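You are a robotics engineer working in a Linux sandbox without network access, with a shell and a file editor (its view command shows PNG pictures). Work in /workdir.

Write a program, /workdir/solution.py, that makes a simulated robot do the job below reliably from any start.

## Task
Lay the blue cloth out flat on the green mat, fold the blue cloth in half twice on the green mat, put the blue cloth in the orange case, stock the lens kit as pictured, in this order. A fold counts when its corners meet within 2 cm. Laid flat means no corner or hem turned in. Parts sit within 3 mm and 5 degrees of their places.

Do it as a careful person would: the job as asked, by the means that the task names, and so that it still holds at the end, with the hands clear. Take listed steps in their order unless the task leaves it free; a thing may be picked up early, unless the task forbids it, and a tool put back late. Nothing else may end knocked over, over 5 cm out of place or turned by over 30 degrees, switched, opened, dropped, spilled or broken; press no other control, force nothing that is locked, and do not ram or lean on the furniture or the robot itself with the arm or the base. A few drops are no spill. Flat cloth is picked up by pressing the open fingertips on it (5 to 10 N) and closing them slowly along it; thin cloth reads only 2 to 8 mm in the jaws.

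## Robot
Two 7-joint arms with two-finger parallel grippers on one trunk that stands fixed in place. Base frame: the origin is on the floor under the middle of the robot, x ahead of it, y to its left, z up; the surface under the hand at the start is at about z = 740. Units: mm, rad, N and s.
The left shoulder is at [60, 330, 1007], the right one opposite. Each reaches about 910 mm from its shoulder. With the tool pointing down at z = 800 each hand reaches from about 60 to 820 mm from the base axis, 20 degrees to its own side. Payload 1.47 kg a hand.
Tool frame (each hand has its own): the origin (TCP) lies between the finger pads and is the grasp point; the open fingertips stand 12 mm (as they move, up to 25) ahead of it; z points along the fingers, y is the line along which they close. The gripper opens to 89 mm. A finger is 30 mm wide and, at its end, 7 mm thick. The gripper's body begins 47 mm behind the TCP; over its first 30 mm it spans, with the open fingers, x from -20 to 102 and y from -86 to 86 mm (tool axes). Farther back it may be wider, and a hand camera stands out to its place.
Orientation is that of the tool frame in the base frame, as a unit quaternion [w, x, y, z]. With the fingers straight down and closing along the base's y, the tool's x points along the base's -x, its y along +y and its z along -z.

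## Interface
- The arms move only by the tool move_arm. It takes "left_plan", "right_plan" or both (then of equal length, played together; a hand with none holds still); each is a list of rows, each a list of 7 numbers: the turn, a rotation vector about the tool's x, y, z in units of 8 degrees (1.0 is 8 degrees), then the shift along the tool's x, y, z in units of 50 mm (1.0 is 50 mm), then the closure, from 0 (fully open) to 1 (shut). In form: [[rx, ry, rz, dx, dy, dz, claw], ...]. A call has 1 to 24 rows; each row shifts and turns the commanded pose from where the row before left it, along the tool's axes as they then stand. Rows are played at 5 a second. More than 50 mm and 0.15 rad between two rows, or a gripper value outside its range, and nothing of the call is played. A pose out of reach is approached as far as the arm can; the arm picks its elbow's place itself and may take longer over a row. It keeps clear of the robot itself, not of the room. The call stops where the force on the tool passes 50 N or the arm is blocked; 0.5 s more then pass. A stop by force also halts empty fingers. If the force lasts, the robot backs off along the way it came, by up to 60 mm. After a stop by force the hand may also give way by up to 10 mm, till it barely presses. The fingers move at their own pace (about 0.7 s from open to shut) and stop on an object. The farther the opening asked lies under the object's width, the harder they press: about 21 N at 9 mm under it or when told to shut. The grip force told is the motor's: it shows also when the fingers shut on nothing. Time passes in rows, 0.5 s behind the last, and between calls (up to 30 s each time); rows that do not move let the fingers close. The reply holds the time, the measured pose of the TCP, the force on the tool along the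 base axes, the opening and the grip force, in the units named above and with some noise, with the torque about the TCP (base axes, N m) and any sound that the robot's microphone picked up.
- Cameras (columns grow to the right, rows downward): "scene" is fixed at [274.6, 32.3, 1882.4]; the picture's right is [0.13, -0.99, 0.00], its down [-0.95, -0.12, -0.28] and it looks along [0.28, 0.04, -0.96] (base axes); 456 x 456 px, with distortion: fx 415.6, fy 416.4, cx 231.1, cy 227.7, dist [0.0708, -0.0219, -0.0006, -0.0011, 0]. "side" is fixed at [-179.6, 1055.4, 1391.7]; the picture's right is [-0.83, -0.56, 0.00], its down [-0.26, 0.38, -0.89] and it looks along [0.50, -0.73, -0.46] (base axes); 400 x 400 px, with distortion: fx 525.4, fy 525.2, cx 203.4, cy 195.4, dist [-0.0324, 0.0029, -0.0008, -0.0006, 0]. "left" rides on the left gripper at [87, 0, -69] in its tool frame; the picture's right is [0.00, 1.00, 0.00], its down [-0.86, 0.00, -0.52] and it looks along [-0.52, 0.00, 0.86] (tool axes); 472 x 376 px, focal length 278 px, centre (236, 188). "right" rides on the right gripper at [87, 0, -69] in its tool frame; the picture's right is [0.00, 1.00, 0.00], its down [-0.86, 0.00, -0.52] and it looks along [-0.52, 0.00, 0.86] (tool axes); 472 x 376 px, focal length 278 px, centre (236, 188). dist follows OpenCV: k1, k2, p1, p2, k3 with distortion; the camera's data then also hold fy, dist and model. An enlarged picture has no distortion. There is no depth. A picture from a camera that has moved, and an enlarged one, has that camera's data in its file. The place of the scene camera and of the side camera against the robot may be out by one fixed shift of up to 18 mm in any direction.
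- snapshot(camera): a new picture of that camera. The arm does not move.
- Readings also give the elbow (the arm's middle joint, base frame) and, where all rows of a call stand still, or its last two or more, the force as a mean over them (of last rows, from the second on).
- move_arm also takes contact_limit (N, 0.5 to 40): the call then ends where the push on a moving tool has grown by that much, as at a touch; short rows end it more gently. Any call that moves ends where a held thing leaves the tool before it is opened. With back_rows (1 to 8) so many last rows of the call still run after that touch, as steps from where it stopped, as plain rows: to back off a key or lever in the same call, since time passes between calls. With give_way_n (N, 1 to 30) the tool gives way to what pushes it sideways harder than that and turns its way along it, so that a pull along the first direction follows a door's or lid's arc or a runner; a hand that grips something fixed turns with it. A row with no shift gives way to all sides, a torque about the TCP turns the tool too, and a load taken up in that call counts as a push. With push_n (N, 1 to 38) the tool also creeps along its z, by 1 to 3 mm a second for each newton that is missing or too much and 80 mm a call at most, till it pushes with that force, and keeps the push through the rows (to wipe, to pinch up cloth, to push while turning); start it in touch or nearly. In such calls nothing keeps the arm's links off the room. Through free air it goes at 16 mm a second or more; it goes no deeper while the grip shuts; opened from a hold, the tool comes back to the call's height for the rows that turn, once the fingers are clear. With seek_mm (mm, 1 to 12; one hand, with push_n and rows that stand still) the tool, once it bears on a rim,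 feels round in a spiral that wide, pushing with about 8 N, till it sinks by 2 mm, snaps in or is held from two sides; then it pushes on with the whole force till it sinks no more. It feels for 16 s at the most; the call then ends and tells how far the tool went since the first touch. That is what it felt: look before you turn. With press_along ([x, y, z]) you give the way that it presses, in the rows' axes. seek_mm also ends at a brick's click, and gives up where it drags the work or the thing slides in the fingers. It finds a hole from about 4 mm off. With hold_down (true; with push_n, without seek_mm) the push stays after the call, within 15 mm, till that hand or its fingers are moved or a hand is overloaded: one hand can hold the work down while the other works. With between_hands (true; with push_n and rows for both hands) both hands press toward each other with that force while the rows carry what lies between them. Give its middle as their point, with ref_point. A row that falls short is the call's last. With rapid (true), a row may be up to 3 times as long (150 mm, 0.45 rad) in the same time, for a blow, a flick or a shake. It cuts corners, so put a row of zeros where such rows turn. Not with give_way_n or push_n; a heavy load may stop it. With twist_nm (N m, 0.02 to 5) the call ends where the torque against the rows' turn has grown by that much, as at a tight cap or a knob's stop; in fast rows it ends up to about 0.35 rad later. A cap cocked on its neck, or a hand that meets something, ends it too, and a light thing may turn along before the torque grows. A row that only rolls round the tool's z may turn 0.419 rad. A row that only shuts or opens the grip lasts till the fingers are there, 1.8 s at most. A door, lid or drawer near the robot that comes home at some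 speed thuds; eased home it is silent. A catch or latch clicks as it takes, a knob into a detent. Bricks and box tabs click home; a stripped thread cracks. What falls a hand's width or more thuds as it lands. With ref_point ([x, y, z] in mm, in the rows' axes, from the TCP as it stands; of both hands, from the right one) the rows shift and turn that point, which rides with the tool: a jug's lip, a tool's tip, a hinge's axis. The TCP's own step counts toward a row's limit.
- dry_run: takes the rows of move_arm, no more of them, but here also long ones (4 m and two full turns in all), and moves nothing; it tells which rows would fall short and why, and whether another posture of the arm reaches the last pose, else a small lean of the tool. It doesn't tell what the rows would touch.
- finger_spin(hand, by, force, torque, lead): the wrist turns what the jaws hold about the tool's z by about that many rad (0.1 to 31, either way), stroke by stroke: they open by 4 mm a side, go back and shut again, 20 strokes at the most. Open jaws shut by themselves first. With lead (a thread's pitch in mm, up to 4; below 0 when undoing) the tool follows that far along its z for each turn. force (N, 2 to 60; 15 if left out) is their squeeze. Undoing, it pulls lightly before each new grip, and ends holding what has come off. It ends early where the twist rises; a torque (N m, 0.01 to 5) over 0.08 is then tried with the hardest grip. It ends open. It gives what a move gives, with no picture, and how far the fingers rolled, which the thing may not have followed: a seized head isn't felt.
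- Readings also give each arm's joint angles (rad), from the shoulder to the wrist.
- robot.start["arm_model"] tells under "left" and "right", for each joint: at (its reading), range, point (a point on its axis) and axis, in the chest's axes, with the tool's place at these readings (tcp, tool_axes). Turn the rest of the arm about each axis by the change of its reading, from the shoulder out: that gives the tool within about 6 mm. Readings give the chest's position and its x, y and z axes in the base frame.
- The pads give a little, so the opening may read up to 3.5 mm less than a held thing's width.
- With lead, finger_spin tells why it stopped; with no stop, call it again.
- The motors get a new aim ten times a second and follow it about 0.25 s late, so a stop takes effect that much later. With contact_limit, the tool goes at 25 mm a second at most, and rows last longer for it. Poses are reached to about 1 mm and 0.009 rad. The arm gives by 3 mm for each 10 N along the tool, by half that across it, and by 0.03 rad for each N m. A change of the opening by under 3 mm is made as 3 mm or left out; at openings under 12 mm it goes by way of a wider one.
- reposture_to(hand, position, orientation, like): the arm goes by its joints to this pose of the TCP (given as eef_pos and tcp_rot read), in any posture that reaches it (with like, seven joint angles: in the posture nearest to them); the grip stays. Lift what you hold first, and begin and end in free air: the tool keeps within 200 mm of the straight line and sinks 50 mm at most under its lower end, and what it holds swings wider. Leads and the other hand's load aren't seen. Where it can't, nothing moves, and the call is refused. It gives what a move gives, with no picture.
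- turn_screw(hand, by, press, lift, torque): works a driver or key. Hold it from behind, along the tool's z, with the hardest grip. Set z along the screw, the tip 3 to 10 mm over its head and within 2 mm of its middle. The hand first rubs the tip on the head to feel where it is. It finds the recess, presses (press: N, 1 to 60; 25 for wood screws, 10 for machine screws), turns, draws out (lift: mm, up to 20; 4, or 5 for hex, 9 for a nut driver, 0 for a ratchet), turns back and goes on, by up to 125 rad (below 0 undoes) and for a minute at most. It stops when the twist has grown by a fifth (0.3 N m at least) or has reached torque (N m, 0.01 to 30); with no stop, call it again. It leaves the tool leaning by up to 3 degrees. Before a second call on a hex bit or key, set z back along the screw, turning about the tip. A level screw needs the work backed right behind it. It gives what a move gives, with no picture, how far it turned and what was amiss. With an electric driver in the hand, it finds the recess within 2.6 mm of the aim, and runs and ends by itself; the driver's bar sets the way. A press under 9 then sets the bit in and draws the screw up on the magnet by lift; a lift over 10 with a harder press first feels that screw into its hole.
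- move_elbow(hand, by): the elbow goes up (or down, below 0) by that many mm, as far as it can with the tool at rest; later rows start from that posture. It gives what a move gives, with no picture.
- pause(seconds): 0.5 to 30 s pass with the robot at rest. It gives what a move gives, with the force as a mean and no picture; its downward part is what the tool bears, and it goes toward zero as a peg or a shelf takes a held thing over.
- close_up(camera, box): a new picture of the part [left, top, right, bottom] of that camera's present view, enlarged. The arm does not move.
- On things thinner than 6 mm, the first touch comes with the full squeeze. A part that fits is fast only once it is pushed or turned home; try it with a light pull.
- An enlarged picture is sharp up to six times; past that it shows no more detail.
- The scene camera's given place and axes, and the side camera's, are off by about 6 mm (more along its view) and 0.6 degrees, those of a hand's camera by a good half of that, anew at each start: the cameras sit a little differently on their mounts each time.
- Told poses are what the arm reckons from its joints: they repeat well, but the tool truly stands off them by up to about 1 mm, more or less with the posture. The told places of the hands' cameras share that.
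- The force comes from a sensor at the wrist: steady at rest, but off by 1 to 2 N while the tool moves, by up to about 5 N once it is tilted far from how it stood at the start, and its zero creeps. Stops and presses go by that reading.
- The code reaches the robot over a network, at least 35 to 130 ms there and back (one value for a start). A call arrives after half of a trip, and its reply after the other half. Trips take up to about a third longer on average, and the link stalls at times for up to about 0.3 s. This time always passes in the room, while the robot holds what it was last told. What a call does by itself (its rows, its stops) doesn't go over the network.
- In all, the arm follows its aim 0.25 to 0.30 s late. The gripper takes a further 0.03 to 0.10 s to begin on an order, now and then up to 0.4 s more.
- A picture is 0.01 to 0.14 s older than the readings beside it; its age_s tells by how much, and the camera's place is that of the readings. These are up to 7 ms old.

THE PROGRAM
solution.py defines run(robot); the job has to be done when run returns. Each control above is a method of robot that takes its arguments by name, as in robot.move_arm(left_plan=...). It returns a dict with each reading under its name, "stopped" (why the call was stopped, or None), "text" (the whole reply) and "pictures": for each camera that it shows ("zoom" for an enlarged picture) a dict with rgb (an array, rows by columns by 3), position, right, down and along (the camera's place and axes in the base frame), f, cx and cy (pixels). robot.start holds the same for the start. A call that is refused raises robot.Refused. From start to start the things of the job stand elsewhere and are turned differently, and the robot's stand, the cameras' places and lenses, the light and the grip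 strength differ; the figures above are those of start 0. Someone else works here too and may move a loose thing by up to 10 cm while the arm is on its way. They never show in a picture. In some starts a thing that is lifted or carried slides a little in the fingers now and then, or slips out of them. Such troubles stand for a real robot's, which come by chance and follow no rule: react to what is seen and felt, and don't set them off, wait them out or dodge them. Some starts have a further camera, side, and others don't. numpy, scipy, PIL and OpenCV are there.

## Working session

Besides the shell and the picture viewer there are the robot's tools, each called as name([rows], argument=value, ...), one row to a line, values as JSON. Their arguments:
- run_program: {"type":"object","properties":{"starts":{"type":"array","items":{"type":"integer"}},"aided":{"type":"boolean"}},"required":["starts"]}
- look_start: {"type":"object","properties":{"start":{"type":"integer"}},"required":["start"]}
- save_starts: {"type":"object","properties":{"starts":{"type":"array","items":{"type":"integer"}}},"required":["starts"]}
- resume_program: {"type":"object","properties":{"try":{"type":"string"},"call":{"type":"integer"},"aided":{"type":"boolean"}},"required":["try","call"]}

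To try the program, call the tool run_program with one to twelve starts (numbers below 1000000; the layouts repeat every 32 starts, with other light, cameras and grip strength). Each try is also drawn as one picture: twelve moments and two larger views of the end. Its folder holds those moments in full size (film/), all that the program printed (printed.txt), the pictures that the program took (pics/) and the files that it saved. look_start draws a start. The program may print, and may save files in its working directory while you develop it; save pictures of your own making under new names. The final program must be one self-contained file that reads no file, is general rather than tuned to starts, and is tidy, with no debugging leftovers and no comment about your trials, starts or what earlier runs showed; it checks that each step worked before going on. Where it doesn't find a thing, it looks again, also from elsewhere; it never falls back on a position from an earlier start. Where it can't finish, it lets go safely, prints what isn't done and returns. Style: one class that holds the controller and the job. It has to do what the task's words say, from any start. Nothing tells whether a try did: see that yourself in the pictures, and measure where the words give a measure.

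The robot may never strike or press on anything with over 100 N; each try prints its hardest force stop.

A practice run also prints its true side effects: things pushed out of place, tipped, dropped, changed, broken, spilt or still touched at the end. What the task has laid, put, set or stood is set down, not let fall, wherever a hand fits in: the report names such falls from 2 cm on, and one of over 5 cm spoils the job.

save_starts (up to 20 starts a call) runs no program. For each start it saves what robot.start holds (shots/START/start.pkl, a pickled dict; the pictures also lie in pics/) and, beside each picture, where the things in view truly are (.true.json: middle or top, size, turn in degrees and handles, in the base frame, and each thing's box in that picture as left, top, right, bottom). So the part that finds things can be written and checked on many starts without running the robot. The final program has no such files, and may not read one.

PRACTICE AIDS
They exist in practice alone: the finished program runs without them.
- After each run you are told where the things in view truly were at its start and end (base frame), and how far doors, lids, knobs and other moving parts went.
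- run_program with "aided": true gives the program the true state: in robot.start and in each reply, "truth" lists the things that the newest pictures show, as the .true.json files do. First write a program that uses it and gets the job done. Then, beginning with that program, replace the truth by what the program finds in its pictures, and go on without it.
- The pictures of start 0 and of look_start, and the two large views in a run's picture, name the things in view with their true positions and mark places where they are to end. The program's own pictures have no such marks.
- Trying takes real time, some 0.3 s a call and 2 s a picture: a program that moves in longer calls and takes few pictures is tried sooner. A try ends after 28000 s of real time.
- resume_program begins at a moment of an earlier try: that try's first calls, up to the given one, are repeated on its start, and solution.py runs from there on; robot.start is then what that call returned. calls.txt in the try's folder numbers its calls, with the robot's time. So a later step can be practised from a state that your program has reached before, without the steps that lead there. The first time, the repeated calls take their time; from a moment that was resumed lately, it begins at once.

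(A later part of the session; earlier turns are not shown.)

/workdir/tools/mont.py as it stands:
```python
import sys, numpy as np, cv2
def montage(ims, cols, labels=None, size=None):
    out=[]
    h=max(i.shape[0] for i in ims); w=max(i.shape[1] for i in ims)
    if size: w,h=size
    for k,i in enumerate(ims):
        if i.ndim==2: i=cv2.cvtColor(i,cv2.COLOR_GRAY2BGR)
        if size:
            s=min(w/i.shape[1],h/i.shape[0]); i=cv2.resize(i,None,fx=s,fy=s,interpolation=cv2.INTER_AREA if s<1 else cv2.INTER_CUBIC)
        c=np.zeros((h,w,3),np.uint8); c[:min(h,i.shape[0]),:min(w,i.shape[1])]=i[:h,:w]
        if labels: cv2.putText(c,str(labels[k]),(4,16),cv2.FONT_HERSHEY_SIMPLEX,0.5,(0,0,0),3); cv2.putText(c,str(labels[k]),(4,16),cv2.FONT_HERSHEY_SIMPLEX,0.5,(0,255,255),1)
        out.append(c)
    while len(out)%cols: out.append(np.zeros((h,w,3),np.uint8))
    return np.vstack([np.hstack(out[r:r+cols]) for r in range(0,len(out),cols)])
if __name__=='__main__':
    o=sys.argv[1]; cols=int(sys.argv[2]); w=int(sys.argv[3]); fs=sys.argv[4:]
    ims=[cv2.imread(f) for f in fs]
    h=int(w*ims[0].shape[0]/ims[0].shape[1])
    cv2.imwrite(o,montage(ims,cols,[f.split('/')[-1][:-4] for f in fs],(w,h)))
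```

```bash
cd /workdir && cat src/f_cloth.py
```

```text
    # ------------------------------------------------------------------------------ holding cloth

    def look_at_cloth(self, point=None):
        """The whole cloth, as the left hand's camera sees it from above."""
        point = self.work.centre if point is None else point
        for _ in range(3):
            cloth = Cloth(self.look_down("left", point, 580, self.work.angle).plan(point, 330))
            if not cloth.cut_off:
                break
            point = cloth.box().mean(0)
        return cloth

    def holds_cloth(self, hand):
        return 0.7 < self.width(hand) < 30 and self.opening[hand] == 0

    def check_hold(self, *hands):
        for hand in hands:
            if not self.holds_cloth(hand):
                raise Trouble(f"the {hand} hand does not hold the cloth")

    def touch_down(self, clear, poses):
        """Bring the fingertips down at these poses till they touch, from that height on gently."""
        self.move(**{hand: self.way_to(hand, lifted(pose, clear)) for hand, pose in poses.items()})
        for hand, pose in poses.items():
            if not self.feel(hand, lifted(pose, -14), 2.5):
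                raise Trouble("the fingers did not meet the table")

    def pinch(self, span=PINCH_SPAN, clear=20.0, **poses):
        """Press the open fingertips on the cloth at these poses and gather it between them."""
        self.opening.update({hand: span for hand in poses})
        self.touch_down(clear, poses)
        rows = {hand: [] for hand in poses}
        for opening in [span, *np.linspace(span, 0, 10), 0]:
            for hand in poses:
                self.opening[hand] = opening
                rows[hand].append(self.row(hand))
        self.play(rows, push_n=7)
        for _ in range(2):
            if max(map(self.width, poses)) > 14:
                self.play({hand: [self.row(hand)] * 3 for hand in poses}, push_n=7)
        self.move(step=15, **{hand: self.raised(hand, 25) for hand in poses})
        self.check_hold(*poses)

    def edge_pose(self, hand, point, along, inward):
        """The pose for a pinch that makes a tuck along the hem, just beyond a point of it."""
        point = point + 18 * along + (self.HEM + self.PINCH_SPAN / 2) * inward
        yaw = nearest(bearing(along), self.work.angle + 90, 180)
        tilt, margin = self.lean_for(hand, yaw, point)
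        if margin < 8:
            raise Trouble(f"the hem is out of the {hand} hand's reach")
        return tip_pose(point, 0, yaw, tilt)

    def carry(self, frame, sides, stations, step):
        """Take the hands abreast through stations (ahead, height, roll) of a place."""
        yaw, ways = frame.angle + 90, {}
        for hand, side in sides.items():
            tilt = self.pose(hand)[4]
            while tilt < 40 and min(reach_margin(hand, tip_pose(frame.at(ahead, side), height, yaw, tilt, roll))
                                    for ahead, height, roll in stations) < 20:
                tilt += 2
            ways[hand] = [tip_pose(frame.at(ahead, side), height, yaw, tilt, roll) for ahead, height, roll in stations]
        self.move(step=step, **ways)
        self.check_hold(*sides)

    def hang(self, span, right, stations):
        """Lift the cloth by both hands and draw it taut between them; tell where they then are."""
        self.carry(self.work, {"right": right, "left": right + span - 30}, stations, 30)
        pose = self.pose("left")
        pose[:2] += (30 + max(CLOTH_SIDE - span, 35)) * self.work.left
        self.feel("left", pose, 2.5)
        self.check_hold(*HANDS)
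        return {"right": right, "left": self.work.local(tip_of(self.pose("left")))[1] - 5}

    def lay_away(self, span, right=-132.0):
        """Hang the cloth and lay it down away from the robot, so that its free edge lies near."""
        sides = self.hang(span, right, [(-90, 300, 0), (-245, 300, 0)])
        self.carry(self.work, sides, [(-245, 280, 0), (-100, 210, 0), (125, 10, 0)], 25)
        self.put_cloth_down()
        self.free_side = NEAR

    def lay_toward(self, span):
        """Hang the cloth and lay it down toward the robot, so that its free edge lies far."""
        sides = self.hang(span, -132.0, [(-40, 280, -15), (130, 280, -35)])
        self.carry(self.work, sides, [(130, 255, -35), (40, 215, -35), (-110, 70, -20), (-165, 35, 0)], 20)
        self.opening.update({hand: FULL_OPENING for hand in HANDS})
        self.move(step=10, **{hand: self.pose(hand) - [*(30 * self.work.ahead), 0, 0, 0, 0] for hand in HANDS})
        self.put_cloth_down()
        self.free_side = FAR

    def drag(self, cloth, side, length):
        """Slide the spread cloth by the fingertips at two corners; this pulls out ridges behind them."""
        work, yaw = self.work, self.work.angle + 90
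        local = work.local(cloth.outline)
        poses, shifts = {}, {}
        for hand, left in (("right", -1), ("left", 1)):
            corner = cloth.outline[np.argmax(local @ [side, left])]
            point = corner - 27 * (side * work.ahead + left * work.left)
            shifts[hand] = side * length * work.ahead + 3 * left * work.left
            poses[hand] = tip_pose(point, 0, yaw, self.lean_for(hand, yaw, point, point + shifts[hand])[0])
            self.opening[hand] = 0
        self.touch_down(20, poses)
        steps = int(length / 9) + 1
        self.play({hand: [self.row(hand)] * 2 + [self.row(hand, shift=self.axes(hand).T @ [*shifts[hand] / steps, 0])] * steps
                   for hand in HANDS}, push_n=3)
        self.move(**{hand: self.raised(hand, 130) for hand in HANDS})
        self.park("right")

    def let_go(self, *hands):
        """Open the fingers just above the table and lift them off the cloth."""
        self.set_jaws(**{hand: self.PINCH_SPAN + 15 for hand in hands})
        self.move(**{hand: self.raised(hand, 130) for hand in hands})

    # ------------------------------------------------------------------------------ laying flat

    def draw_out(self, cloth):
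        """Hang the cloth from the left hand by a corner, and lay it out in a line, lowest corner first."""
        work = self.work
        grips = [(corner.doubt, corner.point + 30 * corner.inward, corner.inward) for corner in cloth.corners]
        grips += [(20, point + 30 * inward, inward) for point, inward in map(cloth.along_outline, cloth.outline[::90])]
        choices = []
        for doubt, point, inward in grips:
            yaw = nearest(bearing(inward) + 90, azimuth("left", point), 180)
            tilt, margin = self.lean_for("left", yaw, point)
            if margin > 10:
                choices.append((doubt + self.chance.uniform(0, 0.5), tip_pose(point, 0, yaw, tilt)))
        if not choices:
            raise Trouble("the cloth is out of reach")
        self.pinch(clear=60, left=min(choices, key=lambda choice: choice[0])[1])
        end = min(225, self.mat[:, 1].max() - 55 - work.centre[1])
        stations = [(end - 265, 300), (end - 395, 430), (end - 375, 375), (end - 245, 300), (end, 30)]
        way = [self.reaching("left", work.at(-20, side), height, work.angle) for side, height in stations]
        self.move(step=35, left=[self.raised("left", 110), *way[:2]])
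        self.check_hold("left")
        self.move(step=25, left=way[2:])
        self.check_hold("left")

    def take_side_edge(self):
        """Pinch the drawn-out cloth with the right hand half-way along an edge of its trailing corner.

        Stretched between that point and the opposite corner, the cloth lets two neighbouring
        corners hang free. Returns the distance between the hands, or None if no edge lies free.
        """
        work, held = self.work, tip_of(self.pose("left"))[:2]
        cloth = Cloth(self.look_from("right", work.at(-60, -150), 330, work.at(-20, -50)).plan(work.at(-20, -20), 250))
        tips = [corner for corner in cloth.corners if dist(corner.point, held) > 270 and corner.doubt < 5]
        if tips:
            tip = max(tips, key=lambda corner: dist(corner.point, held) - 15 * corner.doubt)
            across, spots = perp(unit(held - tip.point)), []
            for way in (1, -1):
                run = cloth.hem_length(tip.point, way)
                point, inward = cloth.along_outline(tip.point, way * np.clip(run - 15, 100, 150))
                point = point + 26 * inward
                spots.append((min(run, 170) + abs((point - tip.point) @ across) - 400 * cloth.creased(point, 35), point))
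            point = max(spots, key=lambda spot: spot[0])[1]
        else:
            point, inward = cloth.along_outline(max(cloth.outline, key=lambda point: dist(point, held)))
            point = point + 28 * inward
        if dist(point, held) < 170 or unit(held - point) @ work.left < 0.7:
            return None
        yaw = nearest(bearing(held - point), work.angle + 90)
        self.pinch(clear=40, right=tip_pose(point, 0, yaw, max(self.lean_for("right", yaw, point)[0], 15)))
        return dist(point, held)

    def free_hem(self, cloth):
        """The poses for both hands on the best free stretch of hem, and whether it is a whole edge."""
        good = [corner for corner in cloth.corners if corner.doubt < 3.2]
        side, options = self.free_side, []
        for corner in good:
            for way, along, inward in ((1, *corner.edges), (-1, *corner.edges[::-1])):
                first, run = (corner.point, along, inward), cloth.hem_length(corner.point, way)
                if run > 190 and corner.doubt < 2.4:
                    point, normal = cloth.along_outline(corner.point, way * min(run - 5, 270))
                    options.append((2 * corner.doubt + 4 + (300 - run) / 40, False, way, first, (point, way * perp(normal), normal)))
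                for other in good:
                    back, across = other.edges[::-way]
                    span = dist(corner.point, other.point)
                    if 190 < span < CLOTH_SIDE + 15:
                        facing = min(along @ (other.point - corner.point), back @ (corner.point - other.point)) / span
                        whole = run > 270 and span > 275 and max(corner.doubt, other.doubt) < 2.4
                        if facing > 0.75:
                            options.append((corner.doubt + other.doubt + 8 * (1 - facing), whole, way, first, (other.point, back, across)))
        for _, whole, way, *ends in sorted(options, key=lambda option: option[0]):
            right, left = ends[::way * side]
            if unit(left[0] - right[0]) @ self.work.left < 0.45:
                continue
            try:
                poses = {"right": self.edge_pose("right", *right), "left": self.edge_pose("left", *left)}
            except Trouble:
                continue
            if dist(right[0], left[0]) < 250 and poses["right"][4] < 20:
                poses["right"] = tip_pose(tip_of(poses["right"]), 0, poses["right"][3], 20)
            return poses, whole
        return None, False

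    def open_cloth(self, cloth):
        """One go at opening the cloth further."""
        poses, whole = self.free_hem(cloth)
        if not poses:
            self.draw_out(cloth)
            span = self.take_side_edge()
            if span:
                self.lay_away(span, right=-90)
            return
        self.pinch(**poses)
        span = dist(*map(tip_of, poses.values()))
        if whole and self.free_side == NEAR:
            self.lay_toward(span)
        else:
            self.lay_away(span)
        if whole:
            cloth = self.look_at_cloth()
            if cloth.area > 0.75 * CLOTH_SIDE ** 2:
                edge = np.max(self.work.local(cloth.outline)[:, 0] * self.free_side)
                self.drag(cloth, self.free_side, np.clip(CLOTH_SIDE / 2 - edge, 65, 120))

    def lay_flat(self, cloth):
        for _ in range(12):
            try:
                self.open_cloth(cloth)
            except Trouble as trouble:
                print("Laying the cloth flat:", trouble)
            self.put_cloth_down()
            cloth = self.look_at_cloth()
            if cloth.is_flat():
                return cloth
        raise Trouble("the cloth does not lie flat")

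    def put_cloth_down(self):
        """Lay whatever the hands hold of the cloth on the mat, let go, and clear the view."""
        work = self.work
        holding = [hand for hand in HANDS if self.holds_cloth(hand)]
        empty = [hand for hand in HANDS if hand not in holding]
        if holding:
            if max(tip_of(self.pose(hand))[2] for hand in holding) > TABLE + 45:
                self.park(*empty)
                side = {"right": -90, "left": 90}
                stations = [(-130, 400 if len(holding) == 1 else 300), (-110, 280), (70, 20)]
                self.move(step=30, **{hand: [self.reaching(hand, work.at(ahead, side[hand]), height, work.angle + 90)
                                             for ahead, height in stations] for hand in holding})
            self.let_go(*holding)
        self.opening.update({hand: FULL_OPENING for hand in HANDS})
        if dist(self.pose("right"), self.PARKED["right"]) > 20:
            self.move(**{hand: self.raised(hand, 130) for hand in HANDS})
            self.park("right")

    # ------------------------------------------------------------------------------ folding

    def fold_across(self, cloth):
        """Lift the flat cloth by its middle line and lay the two halves down together."""
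        work = self.work
        corners = cloth.outline[np.argmax(work.local(cloth.outline) @ [[-1, 1, 1, -1], [-1, -1, 1, 1]], 0)]
        right, left = corners[:2].mean(0), corners[2:].mean(0)
        along = unit(left - right)
        yaw = nearest(bearing(along), work.angle + 90)
        poses = {"right": self.reaching("right", right + 22 * along, 0, yaw), "left": self.reaching("left", left - 22 * along, 0, yaw)}
        self.pinch(**poses)
        span = dist(*map(tip_of, poses.values()))
        sides = {"right": -span / 2, "left": span / 2}
        ahead = work.local((right + left) / 2)[0]
        self.carry(self.work, sides, [(ahead, 150, 0), (80, 150, -20)], 20)
        self.carry(self.work, sides, [(80, 130, -25), (30, 105, -30), (-60, 18, -35)], 15)
        self.slip_off(*HANDS)

    def slip_off(self, *hands):
        """Open the leaning fingers a little and draw them off the fold that they hold."""
        self.set_jaws(**{hand: 24 for hand in hands})
        self.move(step=15, **{hand: self.pose(hand) - [*(45 * self.axes(hand)[:, 2]), 0, 0, 0] for hand in hands})
        self.put_cloth_down()

    def fold_again(self, cloth):
        """Lift the once folded cloth by its middle and lay the two halves down together."""
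        box = cloth.box()
        middle, along = box.mean(0), unit(max(box[1] - box[0], box[2] - box[1], key=np.linalg.norm))
        yaw = nearest(bearing(along) + 90, self.work.angle, 180)
        frame = Frame(middle, yaw)
        tilt = self.lean_for("right", yaw, middle)[0]
        self.pinch(right=tip_pose(middle, 0, yaw, tilt))
        stations = [(0, 150, 0), (40, 150, 20), (40, 130, 25), (-10, 105, 30), (-100, 20, 35)]
        self.move(step=15, right=[tip_pose(frame.at(0, side), height, yaw, tilt, roll) for side, height, roll in stations])
        self.check_hold("right")
        self.slip_off("right")

    # ------------------------------------------------------------------------------ the work place

    def choose_work_place(self):
        """Where on the mat the flat cloth is to lie: clear of the case, and in reach of both hands."""
        def clearance(frame, outline):
            square = frame.corners(150, 150).astype(np.float32)
            edge = np.concatenate([np.linspace(a, b, 12) for a, b in zip(outline, np.roll(outline, 1, 0))])
            return min(-cv2.pointPolygonTest(square, tuple(map(float, point)), True) for point in edge)

        best = None
        for angle in range(-40, 1, 5):
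            half = 150 * (abs(np.cos(np.radians(angle))) + abs(np.sin(np.radians(angle))))
            for x in self.mat[:, 0].min() + half + np.array([25, 50, 75]):
                for y in np.arange(self.mat[:, 1].max() - half - 40, -50, -15):
                    frame = Frame(np.array([x, y]), angle)
                    room = min(clearance(frame, self.case.corners(140, 100)) - 45, clearance(frame, self.leaflet) - 70)
                    if room < 0:
                        break
                    reach = min(self.lean_for("right", angle + 90, frame.at(135, -132), frame.at(-120, -132))[1],
                                self.lean_for("left", angle + 90, frame.at(135, 132))[1])
                    lean = self.lean_for("right", angle + 90, frame.at(135, -132))[0]
                    score = (min(reach, 25) - 0.1 * lean - 0.15 * abs(angle) + 0.05 * min(room, 60) + 0.05 * (x - half)
                             - 0.05 * abs(y - 160) - 0.15 * max(y + 290 - self.mat[:, 1].max(), 0))
                    if best is None or score > best[0]:
                        best = score, frame
        if best is None:
            raise Trouble("there is no room for the cloth on the mat")
        return best[1]
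```

```bash
cd /workdir && for f in tools/dev.py tools/lib.py tools/exp_fold1_over.py tools/exp_fold2_drape.py tools/exp_collect.py tools/mk.sh tools/lg.sh tools/v.sh tools/pm.sh tools/data.py tools/t_kit.py tools/layouts.py; do echo "=== $f"; cat $f; done
```

```text
=== tools/dev.py


# ---- development harness
import time as _time
np.set_printoptions(precision=1,suppress=True,linewidth=220)
def _rect(c,size,yaw): return Frame(np.array(c[:2],float),yaw).corners(size[0]/2,size[1]/2)
class Dev(Job):
    def __init__(s,robot):
        super().__init__(robot); s.f=open('log.txt','w'); s.T={}; s.n=0; s.shots=0; s.t0=_time.time(); s.upd(robot.start)
        if 'left_eef_pos' not in s.state: s.act('pause',seconds=.5)
        for h in HANDS:
            if s.width(h)<12: s.opening[h]=0
            elif s.width(h)<85: s.opening[h]=s.width(h)
    def upd(s,r):
        for x in r.get('truth',[]) or []: s.T[x['name']]=x
    def log(s,*a): print(*a,file=s.f,flush=True)
    def act(s,control,**k):
        r=super().act(control,**k); s.n+=1; s.upd(r)
        import sys; fr=sys._getframe(1); names=[]
        while fr and len(names)<9:
            if fr.f_code.co_name not in('play','travel','act','run','<module>','<listcomp>','<dictcomp>') and 'self' in fr.f_locals and isinstance(fr.f_locals['self'],Job): names.append(fr.f_code.co_name)
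            fr=fr.f_back
        if 'left_eef_pos' in r:
            hs=[h for h in HANDS if h+'_plan' in k or k.get('hand')==h]
            s.log(s.n,'t%.0f'%r['time'],'<'.join(names[:3]),*['%s%s F%s w%.1f'%(h[0].upper(),np.round(np.r_[tip_of(s.pose(h))-[0,0,740],s.pose(h)[3:]]).astype(int).tolist(),np.round(r[h+'_contact_force']).astype(int).tolist(),r[h+'_width']) for h in hs],(r['stopped'] or '')[:100])
        else:
            c=[x for x in r.get('truth',[]) or [] if x['name']=='blue cloth']
            s.log(s.n,control,*([np.array(c[0]['own_corners']).astype(int).tolist(),c[0]['lies_open'],c[0]['top_z']] if c else []))
        return r
    def save(s,name,im): s.shots+=1; cv2.imwrite('v%02d_%d_%s.jpg'%(s.shots,s.n,name),im)
    def show(s,cl,name):
        im=cl.plan.rgb[:,:,::-1].copy(); im=np.clip(im*(150/max(np.percentile(im,90),1)),0,255).astype(np.uint8)
        P=lambda p:tuple(int(round(v)) for v in cl.plan.pixels(p))
        if 'blue cloth' in s.T:
            for t in s.T['blue cloth']['own_corners']: cv2.circle(im,P(t),6,(255,255,255),1)
        if s.work: cv2.polylines(im,[np.array([P(p) for p in s.work.corners(150,150)])],True,(90,90,90),1)
        for c in cl.corners[:4]:
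            for e,L in zip(c.edges,c.lengths): cv2.line(im,P(c.point),P(c.point+e*min(L,40)),(0,255,255),1)
        H,W=im.shape[:2]; im=np.ascontiguousarray(im.transpose(1,0,2)[::-1,::-1])
        for c in cl.corners[:4]:
            x,y=P(c.point-c.inward*20); cv2.putText(im,'%.1f'%c.doubt,(H-y-14,W-x+5),cv2.FONT_HERSHEY_SIMPLEX,.6,(0,0,0),2)
        if 'blue cloth' in s.T: cv2.putText(im,'%.2f'%s.T['blue cloth']['lies_open'],(5,W-10),cv2.FONT_HERSHEY_SIMPLEX,1,(255,255,255),2)
        s.save(name,im)
    def true_layout(s,start=None):
        T=s.T; m=T['green mat']; s.mat=_rect(m['top'],m['size'],m['yaw']); c=T['lens kit case']; s.case=Frame(np.array(c['centre'][:2]),c['yaw'])
        l=T.get('leaflet',{'centre':[m['top'][0]+205,m['top'][1]-200],'size':[420,193],'yaw':-90}); s.leaflet=_rect(l['centre'],l['size'],l['yaw'])
        s.work=s.choose_work_place(); s.log('work',s.work)
_dev=[]
_init=Cloth.__init__
def _traced(self,*a,**k):
    _init(self,*a,**k)
    if _dev:
        import sys; _dev[0].show(self,sys._getframe(1).f_code.co_name[:12])
Cloth.__init__=_traced
def dev(robot):
    j=Dev(robot); _dev.append(j); return j
=== tools/lib.py
def gaps(j):
    C=np.array(j.T['blue cloth']['own_corners']); return sorted(int(np.linalg.norm(C[a]-C[b])) for a in range(4) for b in range(a))
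def sides(cl): b=cl.box(); return np.round([dist(b[0],b[1]),dist(b[1],b[2])]).tolist()
def edge_pinch(j,inward,grips,depth=34,out=10,roll=4,push=7):
    span=depth+out; P={}
    for h,(edge,yaw,tilt) in grips.items():
        j.opening[h]=span
        P[h]=tip_pose(edge+inward*(depth-out)/2,0,yaw,tilt,np.sign(heading(yaw+90)@inward)*roll)
    j.touch_down(25,P)
    j.play({h:[j.row(h)]*2 for h in P},push_n=push)
    rows={h:[] for h in P}; n=10
    for o in np.linspace(span,0,n+1)[1:]:
        for h in P: j.opening[h]=o; rows[h].append(j.row(h,shift=j.axes(h).T@[*(inward*.5*span/n),0]))
    j.play({h:rows[h]+[j.row(h)]*3 for h in P},push_n=push)
SG={'left':1,'right':-1}
def book(F,beta,H,lean,arm=75,tilt=-10):
    """F.centre: middle between the grips"""
    return {h:tip_pose(F.at(0,SG[h]*arm*np.sin(np.radians(beta))),H[h] if isinstance(H,dict) else H,F.angle+SG[h]*beta,tilt,-SG[h]*lean[h]) for h in HANDS}
def go(j,L,step): j.move(step=step,**{h:[p[h] for p in L] for h in HANDS}); j.check_hold(*HANDS)
def side(j): j.act('close_up',camera='side',box=getattr(j,"sb",[20,110,220,310]))
def note(j,name,F=None):
    j.act('snapshot',camera='scene'); C=np.array(j.T['blue cloth']['own_corners']); 
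    j.log('##',name,np.round(C-[*C.mean(0)[:2],740]).astype(int).tolist(),'mean',C.mean(0)[:2].round(),'max',gaps(j)[-1],'top',j.T['blue cloth']['top_z'])
def inline(S,phi,H,roll,A,tilt,gap=0):
    """S.centre spine; left half along S.left; right half swung by phi (0 open, 180 shut) through the near side"""
    d=S.angle-90-phi
    pr=S.centre+A['right']*heading(d)-gap*S.ahead
    k=np.cos(np.radians(phi))
    return {'left':tip_pose(S.at(0,A['left']),H,S.angle+90,tilt['left'],roll),
            'right':tip_pose(pr,H,S.angle+90-phi,tilt['right']*(1 if phi>90 else 0)*(-k),roll*k)}
def loc(j,name,F):
    j.act('snapshot',camera='scene'); C=np.array(j.T['blue cloth']['own_corners']); 
    j.log('##',name,np.round(np.c_[F.local(C),C[:,2]-740]).astype(int).tolist(),'max',gaps(j)[-1],'top',j.T['blue cloth']['top_z'])
def jaw(G,h,a,hh,w,r,side,fing=1,tilt=-10):
    """pose with the toe of the inner (fing=1), outer (-1) finger or the middle (0) at (a,hh)"""
    c=np.array([np.cos(np.radians(r)),np.sin(np.radians(r))])*w/2*fing
    return tip_pose(G.at(a-c[0],side),hh-c[1],G.angle+SG[h]*90,tilt,-SG[h]*r)
def glide(j,keys,n,**opt):
    """keys: list of (opening,{hand:pose}); n rows between the keys"""
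    hs=list(keys[0][1]); last={h:(j.pose(h)[:3],j.axes(h)) for h in hs}; rows={h:[] for h in hs}
    for w,P in keys:
        for h in hs:
            j.opening[h]=w; (p,ax),new=last[h],tool_axes(*P[h][3:])
            rows[h].append(j.row(h,Rotation.from_matrix(ax.T@new).as_rotvec(),ax.T@(P[h][:3]-p))); last[h]=P[h][:3],new
    return j.play({h:rows[h]+[j.row(h)]*n for h in hs},**opt)
def dry(j,**ways):
    rec=[]; old=j.play; j.play=lambda rows,**o: rec.append(rows)
    j.travel({h:np.atleast_2d(w) for h,w in ways.items()},1000); j.play=old
    rows=rec[0]
    def pack(h):
        return rows[h]
    return j.robot.dry_run(**{h+'_plan':rows[h][:24] for h in rows}),len(next(iter(rows.values())))
=== tools/exp_fold1_over.py
def run(robot):
    j=dev(robot); j.act('snapshot',camera='scene'); j.true_layout(); out=[]
    try:
        xf=j.mat[:,0].min()
        C=np.array(j.T['blue cloth']['own_corners']); F=Frame(C.mean(0)[:2],nearest(bearing(C[1]-C[0]),0,90))
        j.pinch(**{h:j.reaching(h,F.at(0,SG[h]*128),0,F.angle+90) for h in HANDS})
        sd={h:SG[h]*128 for h in HANDS}
        j.carry(F,sd,[(0,150,0)],20)
        G=Frame(np.array([xf,40.]),0); j.sb=[100,150,300,350]
        j.carry(G,sd,[(-35,160,0),(-35,75,0)],25); side(j); loc(j,'hang',G)
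        j.carry(G,sd,[(30,70,20),(72,52,30),(104,18,35)],15); loc(j,'laid',G)
        j.slip_off(*HANDS); side(j)
        cloth=j.look_at_cloth(G.at(80,0)); loc(j,'fold1',G); out.append(('F1',j.n,gaps(j),sides(cloth)))
    except Exception as e: out.append(repr(e))
    print(out,'%.0f'%(_time.time()-j.t0))
=== tools/exp_fold2_drape.py
def run(robot):
    j=dev(robot); j.act('snapshot',camera='scene'); j.true_layout(); out=[]
    try:
        xf=j.mat[:,0].min(); C=np.array(j.T['blue cloth']['own_corners']); G=Frame(np.array([xf,C[:,1].mean()]),0); j.sb=[100,150,300,350]
        r=40; h='right'; OFF=22; E=124
        def P(a,hh,w,s=OFF,r=r): return jaw(G,h,a,hh,w,r,s,-1,0)
        def Q(a,hh,s=0,r=0): return tip_pose(G.at(a,s),hh,0,0,r)
        j.opening.update(right=50); j.move(left=j.way_to('left',Q(E-22,130)))
        j.move(right=j.way_to(h,P(-55,20,50)))
        j.move(step=10,right=[P(-50,-26,50),P(-12,-26,50)])
        j.move(step=4,right=P(-9,-3,50)); loc(j,'under',G)
        glide(j,[(w,{h:P(-9,-3,w)}) for w in (43,36,29,22,15,8,0)],3); loc(j,'shut',G)
        j.pinch(left=Q(E-22,0)); side(j); loc(j,'pinched',G)
        D=E-22+6
        def both(L,step): j.move(step=step,right=[P(a,hh,0,s+o) for a,hh,s,o,_ in L],left=[Q(a+D,hh,s,rr) for a,hh,s,o,rr in L]); j.check_hold(*HANDS)
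        both([(-9,25,0,OFF,0),(20,155,0,OFF,0),(40,155,70,OFF,20)],15); side(j); loc(j,'up',G)
        both([(40,130,70,OFF,25),(40,105,20,OFF,30)],15); side(j); loc(j,'mid',G)
        both([(40,40,-50,OFF,35),(40,16,-90,OFF,35)],15); loc(j,'down',G); both([(40,16,-115,OFF,35)],15); loc(j,'down',G); both([(40,16,-140,OFF,35)],15); side(j); loc(j,'down',G)
        j.slip_off(*HANDS); side(j)
        cloth=j.look_at_cloth(G.at(100,0)); loc(j,'fold2',G); out.append(('F2',j.n,gaps(j),sides(cloth)))
        j.look_down('left',G.at(100,0),260,0)
    except Exception as e: out.append(repr(e))
    print(out,'%.0f'%(_time.time()-j.t0))
=== tools/exp_collect.py
import pickle
PARTS_=('lens fluid bottle','swab tube','tissue pot','pen torch','pocket microscope')
def run(robot):
    j=dev(robot); D={'pics':{}}; out=[]
    def grab(name,h,box=None):
        r=j.act('snapshot',camera=h) if box is None else j.act('close_up',camera=h,box=[int(v) for v in box])
        p=dict(r['pictures'][h if box is None else 'zoom']); p['truth']={k:dict(v) for k,v in j.T.items()}
        if h in HANDS: p['tcp']=np.array(j.state[h+'_eef_pos']); p['axes']=j.axes(h); p['width']=j.width(h)
        D['pics'][name]=p; return View(p)
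    def zoom(name,h,v,pt,half):
        c=v.project(pt); c=np.clip(c,half,np.array([472,376])-half); grab(name,h,[*(c-half),*(c+half)])
    def go(h,pt,height,yaw):
        back=unit(SHOULDER[h][:2]-pt)
        for retreat in range(0,400,20):
            pose=camera_pose(pt+retreat*back,height,yaw,19+np.degrees(np.arctan2(retreat,height)))
            if reach_margin(h,pose)>25: break
        j.move(**{h:j.way_to(h,pose,150)})
    try:
        for h in HANDS: j.take_easy_posture(h)
        grab('scene','scene')
        go('left',np.array([520.,280]),580,0); grab('left_high','left')
        go('right',np.array([520.,-280]),580,0); grab('right_high','right'); grab('right_high_zoom','right',[36,0,436,245])
        grab('finger0','right',[70,220,160,310]); grab('finger1','right',[320,220,410,310])
        j.park('left')
        c=j.T['lens kit case']; C=Frame(np.array(c['centre'][:2]),c['yaw']); comp=np.array(j.T['orange case']['top'][:2])
        foam=C.centre+unit(C.centre-comp)*98
        go('right',C.centre,380,0); grab('case','right')
        yaw=nearest(C.angle+90,0,180)
        go('right',foam,250,yaw); v=grab('foam','right'); zoom('foam_zoom','right',v,[*foam,768],np.array([80,120]))
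        for n in PARTS_:
            if n not in j.T: out.append('no '+n); continue
            t=j.T[n]; p=np.array(t['centre'][:2]); y=azimuth('right',p)
            j.move(right=j.way_to('right',j.reaching('right',p,125,y),150)); v=grab(n,'right'); zoom(n+'_zoom','right',v,t['centre'],np.array([60,60]))
        m=j.T['green mat']; go('right',np.array([m['top'][0]+130,m['top'][1]-200]),380,0); grab('leaflet','right')
    except Exception as e: out.append(repr(e))
    pickle.dump(D,open('data.pkl','wb'))
    print(out)
=== tools/mk.sh
#!/bin/bash
cd /workdir; cat src/[a-y]_*.py tools/dev.py tools/lib.py ${1:-exp.py} > solution.py; python3 -c "import ast;ast.parse(open('solution.py').read())"
=== tools/lg.sh
#!/bin/bash
cd /workdir; cat $(ls -d runs/* | tail -1)/log.txt | grep -v -E "snapshot|close_up|touch_down|^work" | cut -c1-${1:-130}
=== tools/v.sh
#!/bin/bash
# v.sh cols width nper [regex] [run]: montage of dev pictures of the last run
cd /workdir; N=${5:-$(ls runs | tail -1 | cut -d_ -f1)}
python3 - "$N" "$@" <<'P'
import sys,glob,re; sys.path.insert(0,'tools')
from mont import *
N,cols,w,per=sys.argv[1],*map(int,sys.argv[2:5]); pat=sys.argv[5] if len(sys.argv)>5 else ''
ims=[];L=[]
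for d in sorted(glob.glob(f'runs/{N}_*'),key=lambda d:int(re.findall(r'start(\d+)',d)[0])):
    fs=[f for f in sorted(glob.glob(d+'/v[0-9]*.jpg')) if re.search(pat,f)]
    if not fs and pat: continue
    if per>0: fs=fs[:per]
    if per<0: fs=fs[per:]
    for f in fs: ims.append(cv2.imread(f)); L.append(d.split('_')[-1][5:]+':'+f.split('/')[-1][4:-4])
    for k in range(abs(per)-len(fs)): ims.append(np.zeros((9,9,3),np.uint8)); L.append('')
cv2.imwrite('view/a.png',montage(ims,cols,L,(w,w)))
P
=== tools/pm.sh
#!/bin/bash
# pm.sh cols width regex [last n]: montage of the last pictures of the last run folder
cd /workdir; python3 - "$@" <<'P'
import sys,glob,re; sys.path.insert(0,'tools')
from mont import *
d=sorted(glob.glob('runs/*'))[-1]
cols,w,pat=int(sys.argv[1]),int(sys.argv[2]),sys.argv[3]; n=int(sys.argv[4]) if len(sys.argv)>4 else 99
fs=[f for f in sorted(glob.glob(d+'/pics/*.png')) if re.search(pat,f.split('/')[-1]) and not f.split('/')[-1].startswith('000')][-n:]
cv2.imwrite('view/a.png',montage([cv2.imread(f) for f in fs],cols,[f.split('/')[-1] for f in fs],(w,int(w*.8))))
P
=== tools/data.py
import pickle,glob,re,sys,numpy as np,cv2
sys.path.insert(0,'/workdir/tools')
from mont import montage
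np.set_printoptions(precision=1,suppress=True,linewidth=200)
def load(run='052'):
    return {int(re.findall(r'start(\d+)',f)[0]):pickle.load(open(f,'rb'))['pics'] for f in sorted(glob.glob(f'/workdir/runs/{run}_*/data.pkl'))}
def bgr(p): return np.ascontiguousarray((p['rgb'] if isinstance(p,dict) else p)[:,:,::-1])
def out(ims,cols,labels=None,size=None): cv2.imwrite('/workdir/view/a.png',montage(ims,cols,labels,size))
def source(*parts):
    ns={}; exec(compile(''.join(open(f).read() for f in sorted(glob.glob('/workdir/src/[a-y]_*.py'))),'src','exec'),ns); return ns
PARTS=('lens fluid bottle','swab tube','tissue pot','pen torch','pocket microscope')
=== tools/t_kit.py
import sys,time; sys.path.insert(0,'tools')
from data import *
P_=PARTS
S=source(); globals().update(S); D=load(); print(CAMERA_AXES.round(2).tolist())
print(D[52]['foam']['along'],D[52]['foam_zoom']['along'])
for s,d in D.items():
    m=find_mount(d['leaflet']); g=find_green(d['leaflet']); T=d['leaflet']['truth']; V=lambda n:View(d[n],m,g); c=T['lens kit case']
    t=time.time(); L=[]
    for part in PARTS:
        tp=np.array(T[part.name]['centre'][:2])
        p,sc=find_part(V('right_high'),part,[560,-220],[260,440])
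        q,s2=find_part(V(part.name),part,tp+[9,-7],130); f=fit_part(V(part.name+'_zoom'),part,q)
        L.append('%.1f/%d %.1f/%.1f/%s'%(sc,dist(p,tp),s2,dist(q,tp),'X' if f is None else '%.1f'%dist(f,tp)))
    C,sc=find_case(V('right_high'),[640,-260],[160,280]); e=lambda C:'%.1f,%.1f'%(dist(C.centre,c['centre']),nearest(C.angle-c['yaw'],0))
    C2,s2=find_case(V('foam'),C.centre,110); F=fit_case(V('foam'),C2,PARTS)
    print(s,' | '.join(L),'case %.2f'%sc,e(C),'%.2f'%s2,e(C2),F and e(F),'%.0fs'%(time.time()-t))
=== tools/layouts.py
import json,glob,numpy as np,cv2,sys
sys.path.insert(0,'/workdir/tools')
from mont import montage
def things(s):
    T={}
    for f in sorted(glob.glob(f'/workdir/shots/{s}/pics/*.true.json')):
        d=json.load(open(f))
        for x in (d if isinstance(d,list) else d['things']): T.setdefault(x['name'],x)
    return T
def rect(c,size,yaw):
    a=np.radians(yaw); u=np.array([np.cos(a),np.sin(a)]); v=np.array([-u[1],u[0]])
    return np.array([np.array(c[:2])+i*u*size[0]/2+j*v*size[1]/2 for i,j in((1,1),(1,-1),(-1,-1),(-1,1))])
if __name__=='__main__':
    ims=[]
    for s in range(32):
        T=things(s); k=.24; im=np.full((210,360,3),255,np.uint8)
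        P=lambda p:np.round(np.stack([180-np.asarray(p)[...,1]*k,210-(np.asarray(p)[...,0]-250)*k],-1)).astype(np.int32)
        m=T['green mat']; cv2.fillPoly(im,[P(rect(m['top'],m['size'],m['yaw']))],(170,220,170))
        for n,col in(('lens kit case',(0,120,255)),('leaflet',(150,150,150))):
            if n in T: c=T[n]; cv2.fillPoly(im,[P(rect(c['centre'],c['size'],c['yaw']))],col)
        if 'orange case' in T: c=T['orange case']; cv2.polylines(im,[P(rect(c['top'],c['size'],c['yaw']))],True,(0,0,150))
        if 'blue cloth' in T: cv2.fillPoly(im,[P(np.array(T['blue cloth']['corners']))],(255,120,0))
        for n in('lens fluid bottle','swab tube','tissue pot','pen torch','pocket microscope'):
            if n in T: cv2.circle(im,tuple(int(v) for v in P(T[n]['centre'])),int(T[n]['size'][0]*k/2+1),(0,0,0),-1)
        for y,col in((330,(200,0,200)),(-330,(0,0,255))): cv2.circle(im,tuple(int(v) for v in P([60,y])),int(790*k),col,1)
        ims.append(im)
    cv2.imwrite('/workdir/view/a.png',montage(ims,5,list(range(32))))
```

View /workdir/start0/pics/000_scene.png

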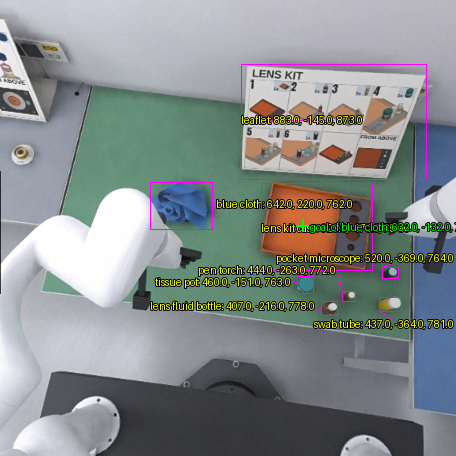

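```bash
cd /workdir && python3 tools/layouts.py && cat shots/0/pics/*scene.true.json | head -c 3500
```

```text
{"time_s": 0.0, "things": [{"name": "blue cloth", "centre": [642.0, 220.0, 762.0], "corners": [[580.0, 141.0, 741.0], [690.0, 157.0, 757.0], [654.0, 307.0, 742.0], [602.0, 305.0, 750.0]], "top_z": 797.0, "own_corners": [[654.0, 307.0, 742.0], [592.0, 231.0, 741.0], [580.0, 141.0, 741.0], [684.0, 220.0, 741.0]], "lies_open": 0.19, "box": [150, 182, 212, 229]}, {"name": "green mat", "top": [675.0, 55.0, 740.0], "size": [960.0, 620.0], "yaw": 90.0}, {"name": "orange case", "top": [632.0, -132.0, 744.0], "size": [196.0, 192.0], "yaw": 87.0}, {"name": "lens kit case", "centre": [629.0, -170.0, 754.0], "size": [280.0, 200.0, 28.0], "yaw": -93.0, "tilt": 0, "foot_top_z": [740.0, 768.0], "box": [261, 183, 372, 270]}, {"name": "lens fluid bottle", "centre": [407.0, -216.0, 778.0], "size": [32.0, 32.0, 76.0], "yaw": -12.0, "tilt": 0, "foot_top_z": [740.0, 816.0], "box": [321, 301, 337, 315]}, {"name": "swab tube", "centre": [437.0, -364.0, 781.0], "size": [27.0, 27.0, 82.0], "yaw": 64.0, "tilt": 0, "foot_top_z": [740.0, 822.0], "box": [379, 297, 401, 311]}, {"name": "tissue pot", "centre": [460.0, -151.0, 763.0], "size": [39.0, 39.0, 46.0], "yaw": -72.0, "tilt": 0, "foot_top_z": [740.0, 786.0], "box": [297, 276, 313, 293]}, {"name": "pen torch", "centre": [444.0, -263.0, 772.0], "size": [19.0, 19.0, 64.0], "yaw": -169.0, "tilt": 0, "foot_top_z": [740.0, 804.0], "box": [342, 291, 355, 301]}, {"name": "pocket microscope", "centre": [520.0, -369.0, 764.0], "size": [25.0, 25.0, 48.0], "yaw": -96.0, "tilt": 0, "foot_top_z": [740.0, 788.0], "box": [382, 267, 398, 278]}, {"name": "leaflet", "centre": [883.0, -145.0, 873.0], "size": [420.0, 193.0, 265.0], "yaw": -87.0, "tilt":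 0, "foot_top_z": [740.0, 1005.0], "box": [241, 64, 426, 179]}, {"name": "guide frame", "centre": [585.0, -670.0, 745.0], "size": [134.0, 110.0, 10.0], "yaw": -94.0, "tilt": 0, "foot_top_z": [740.0, 750.0]}]}
```

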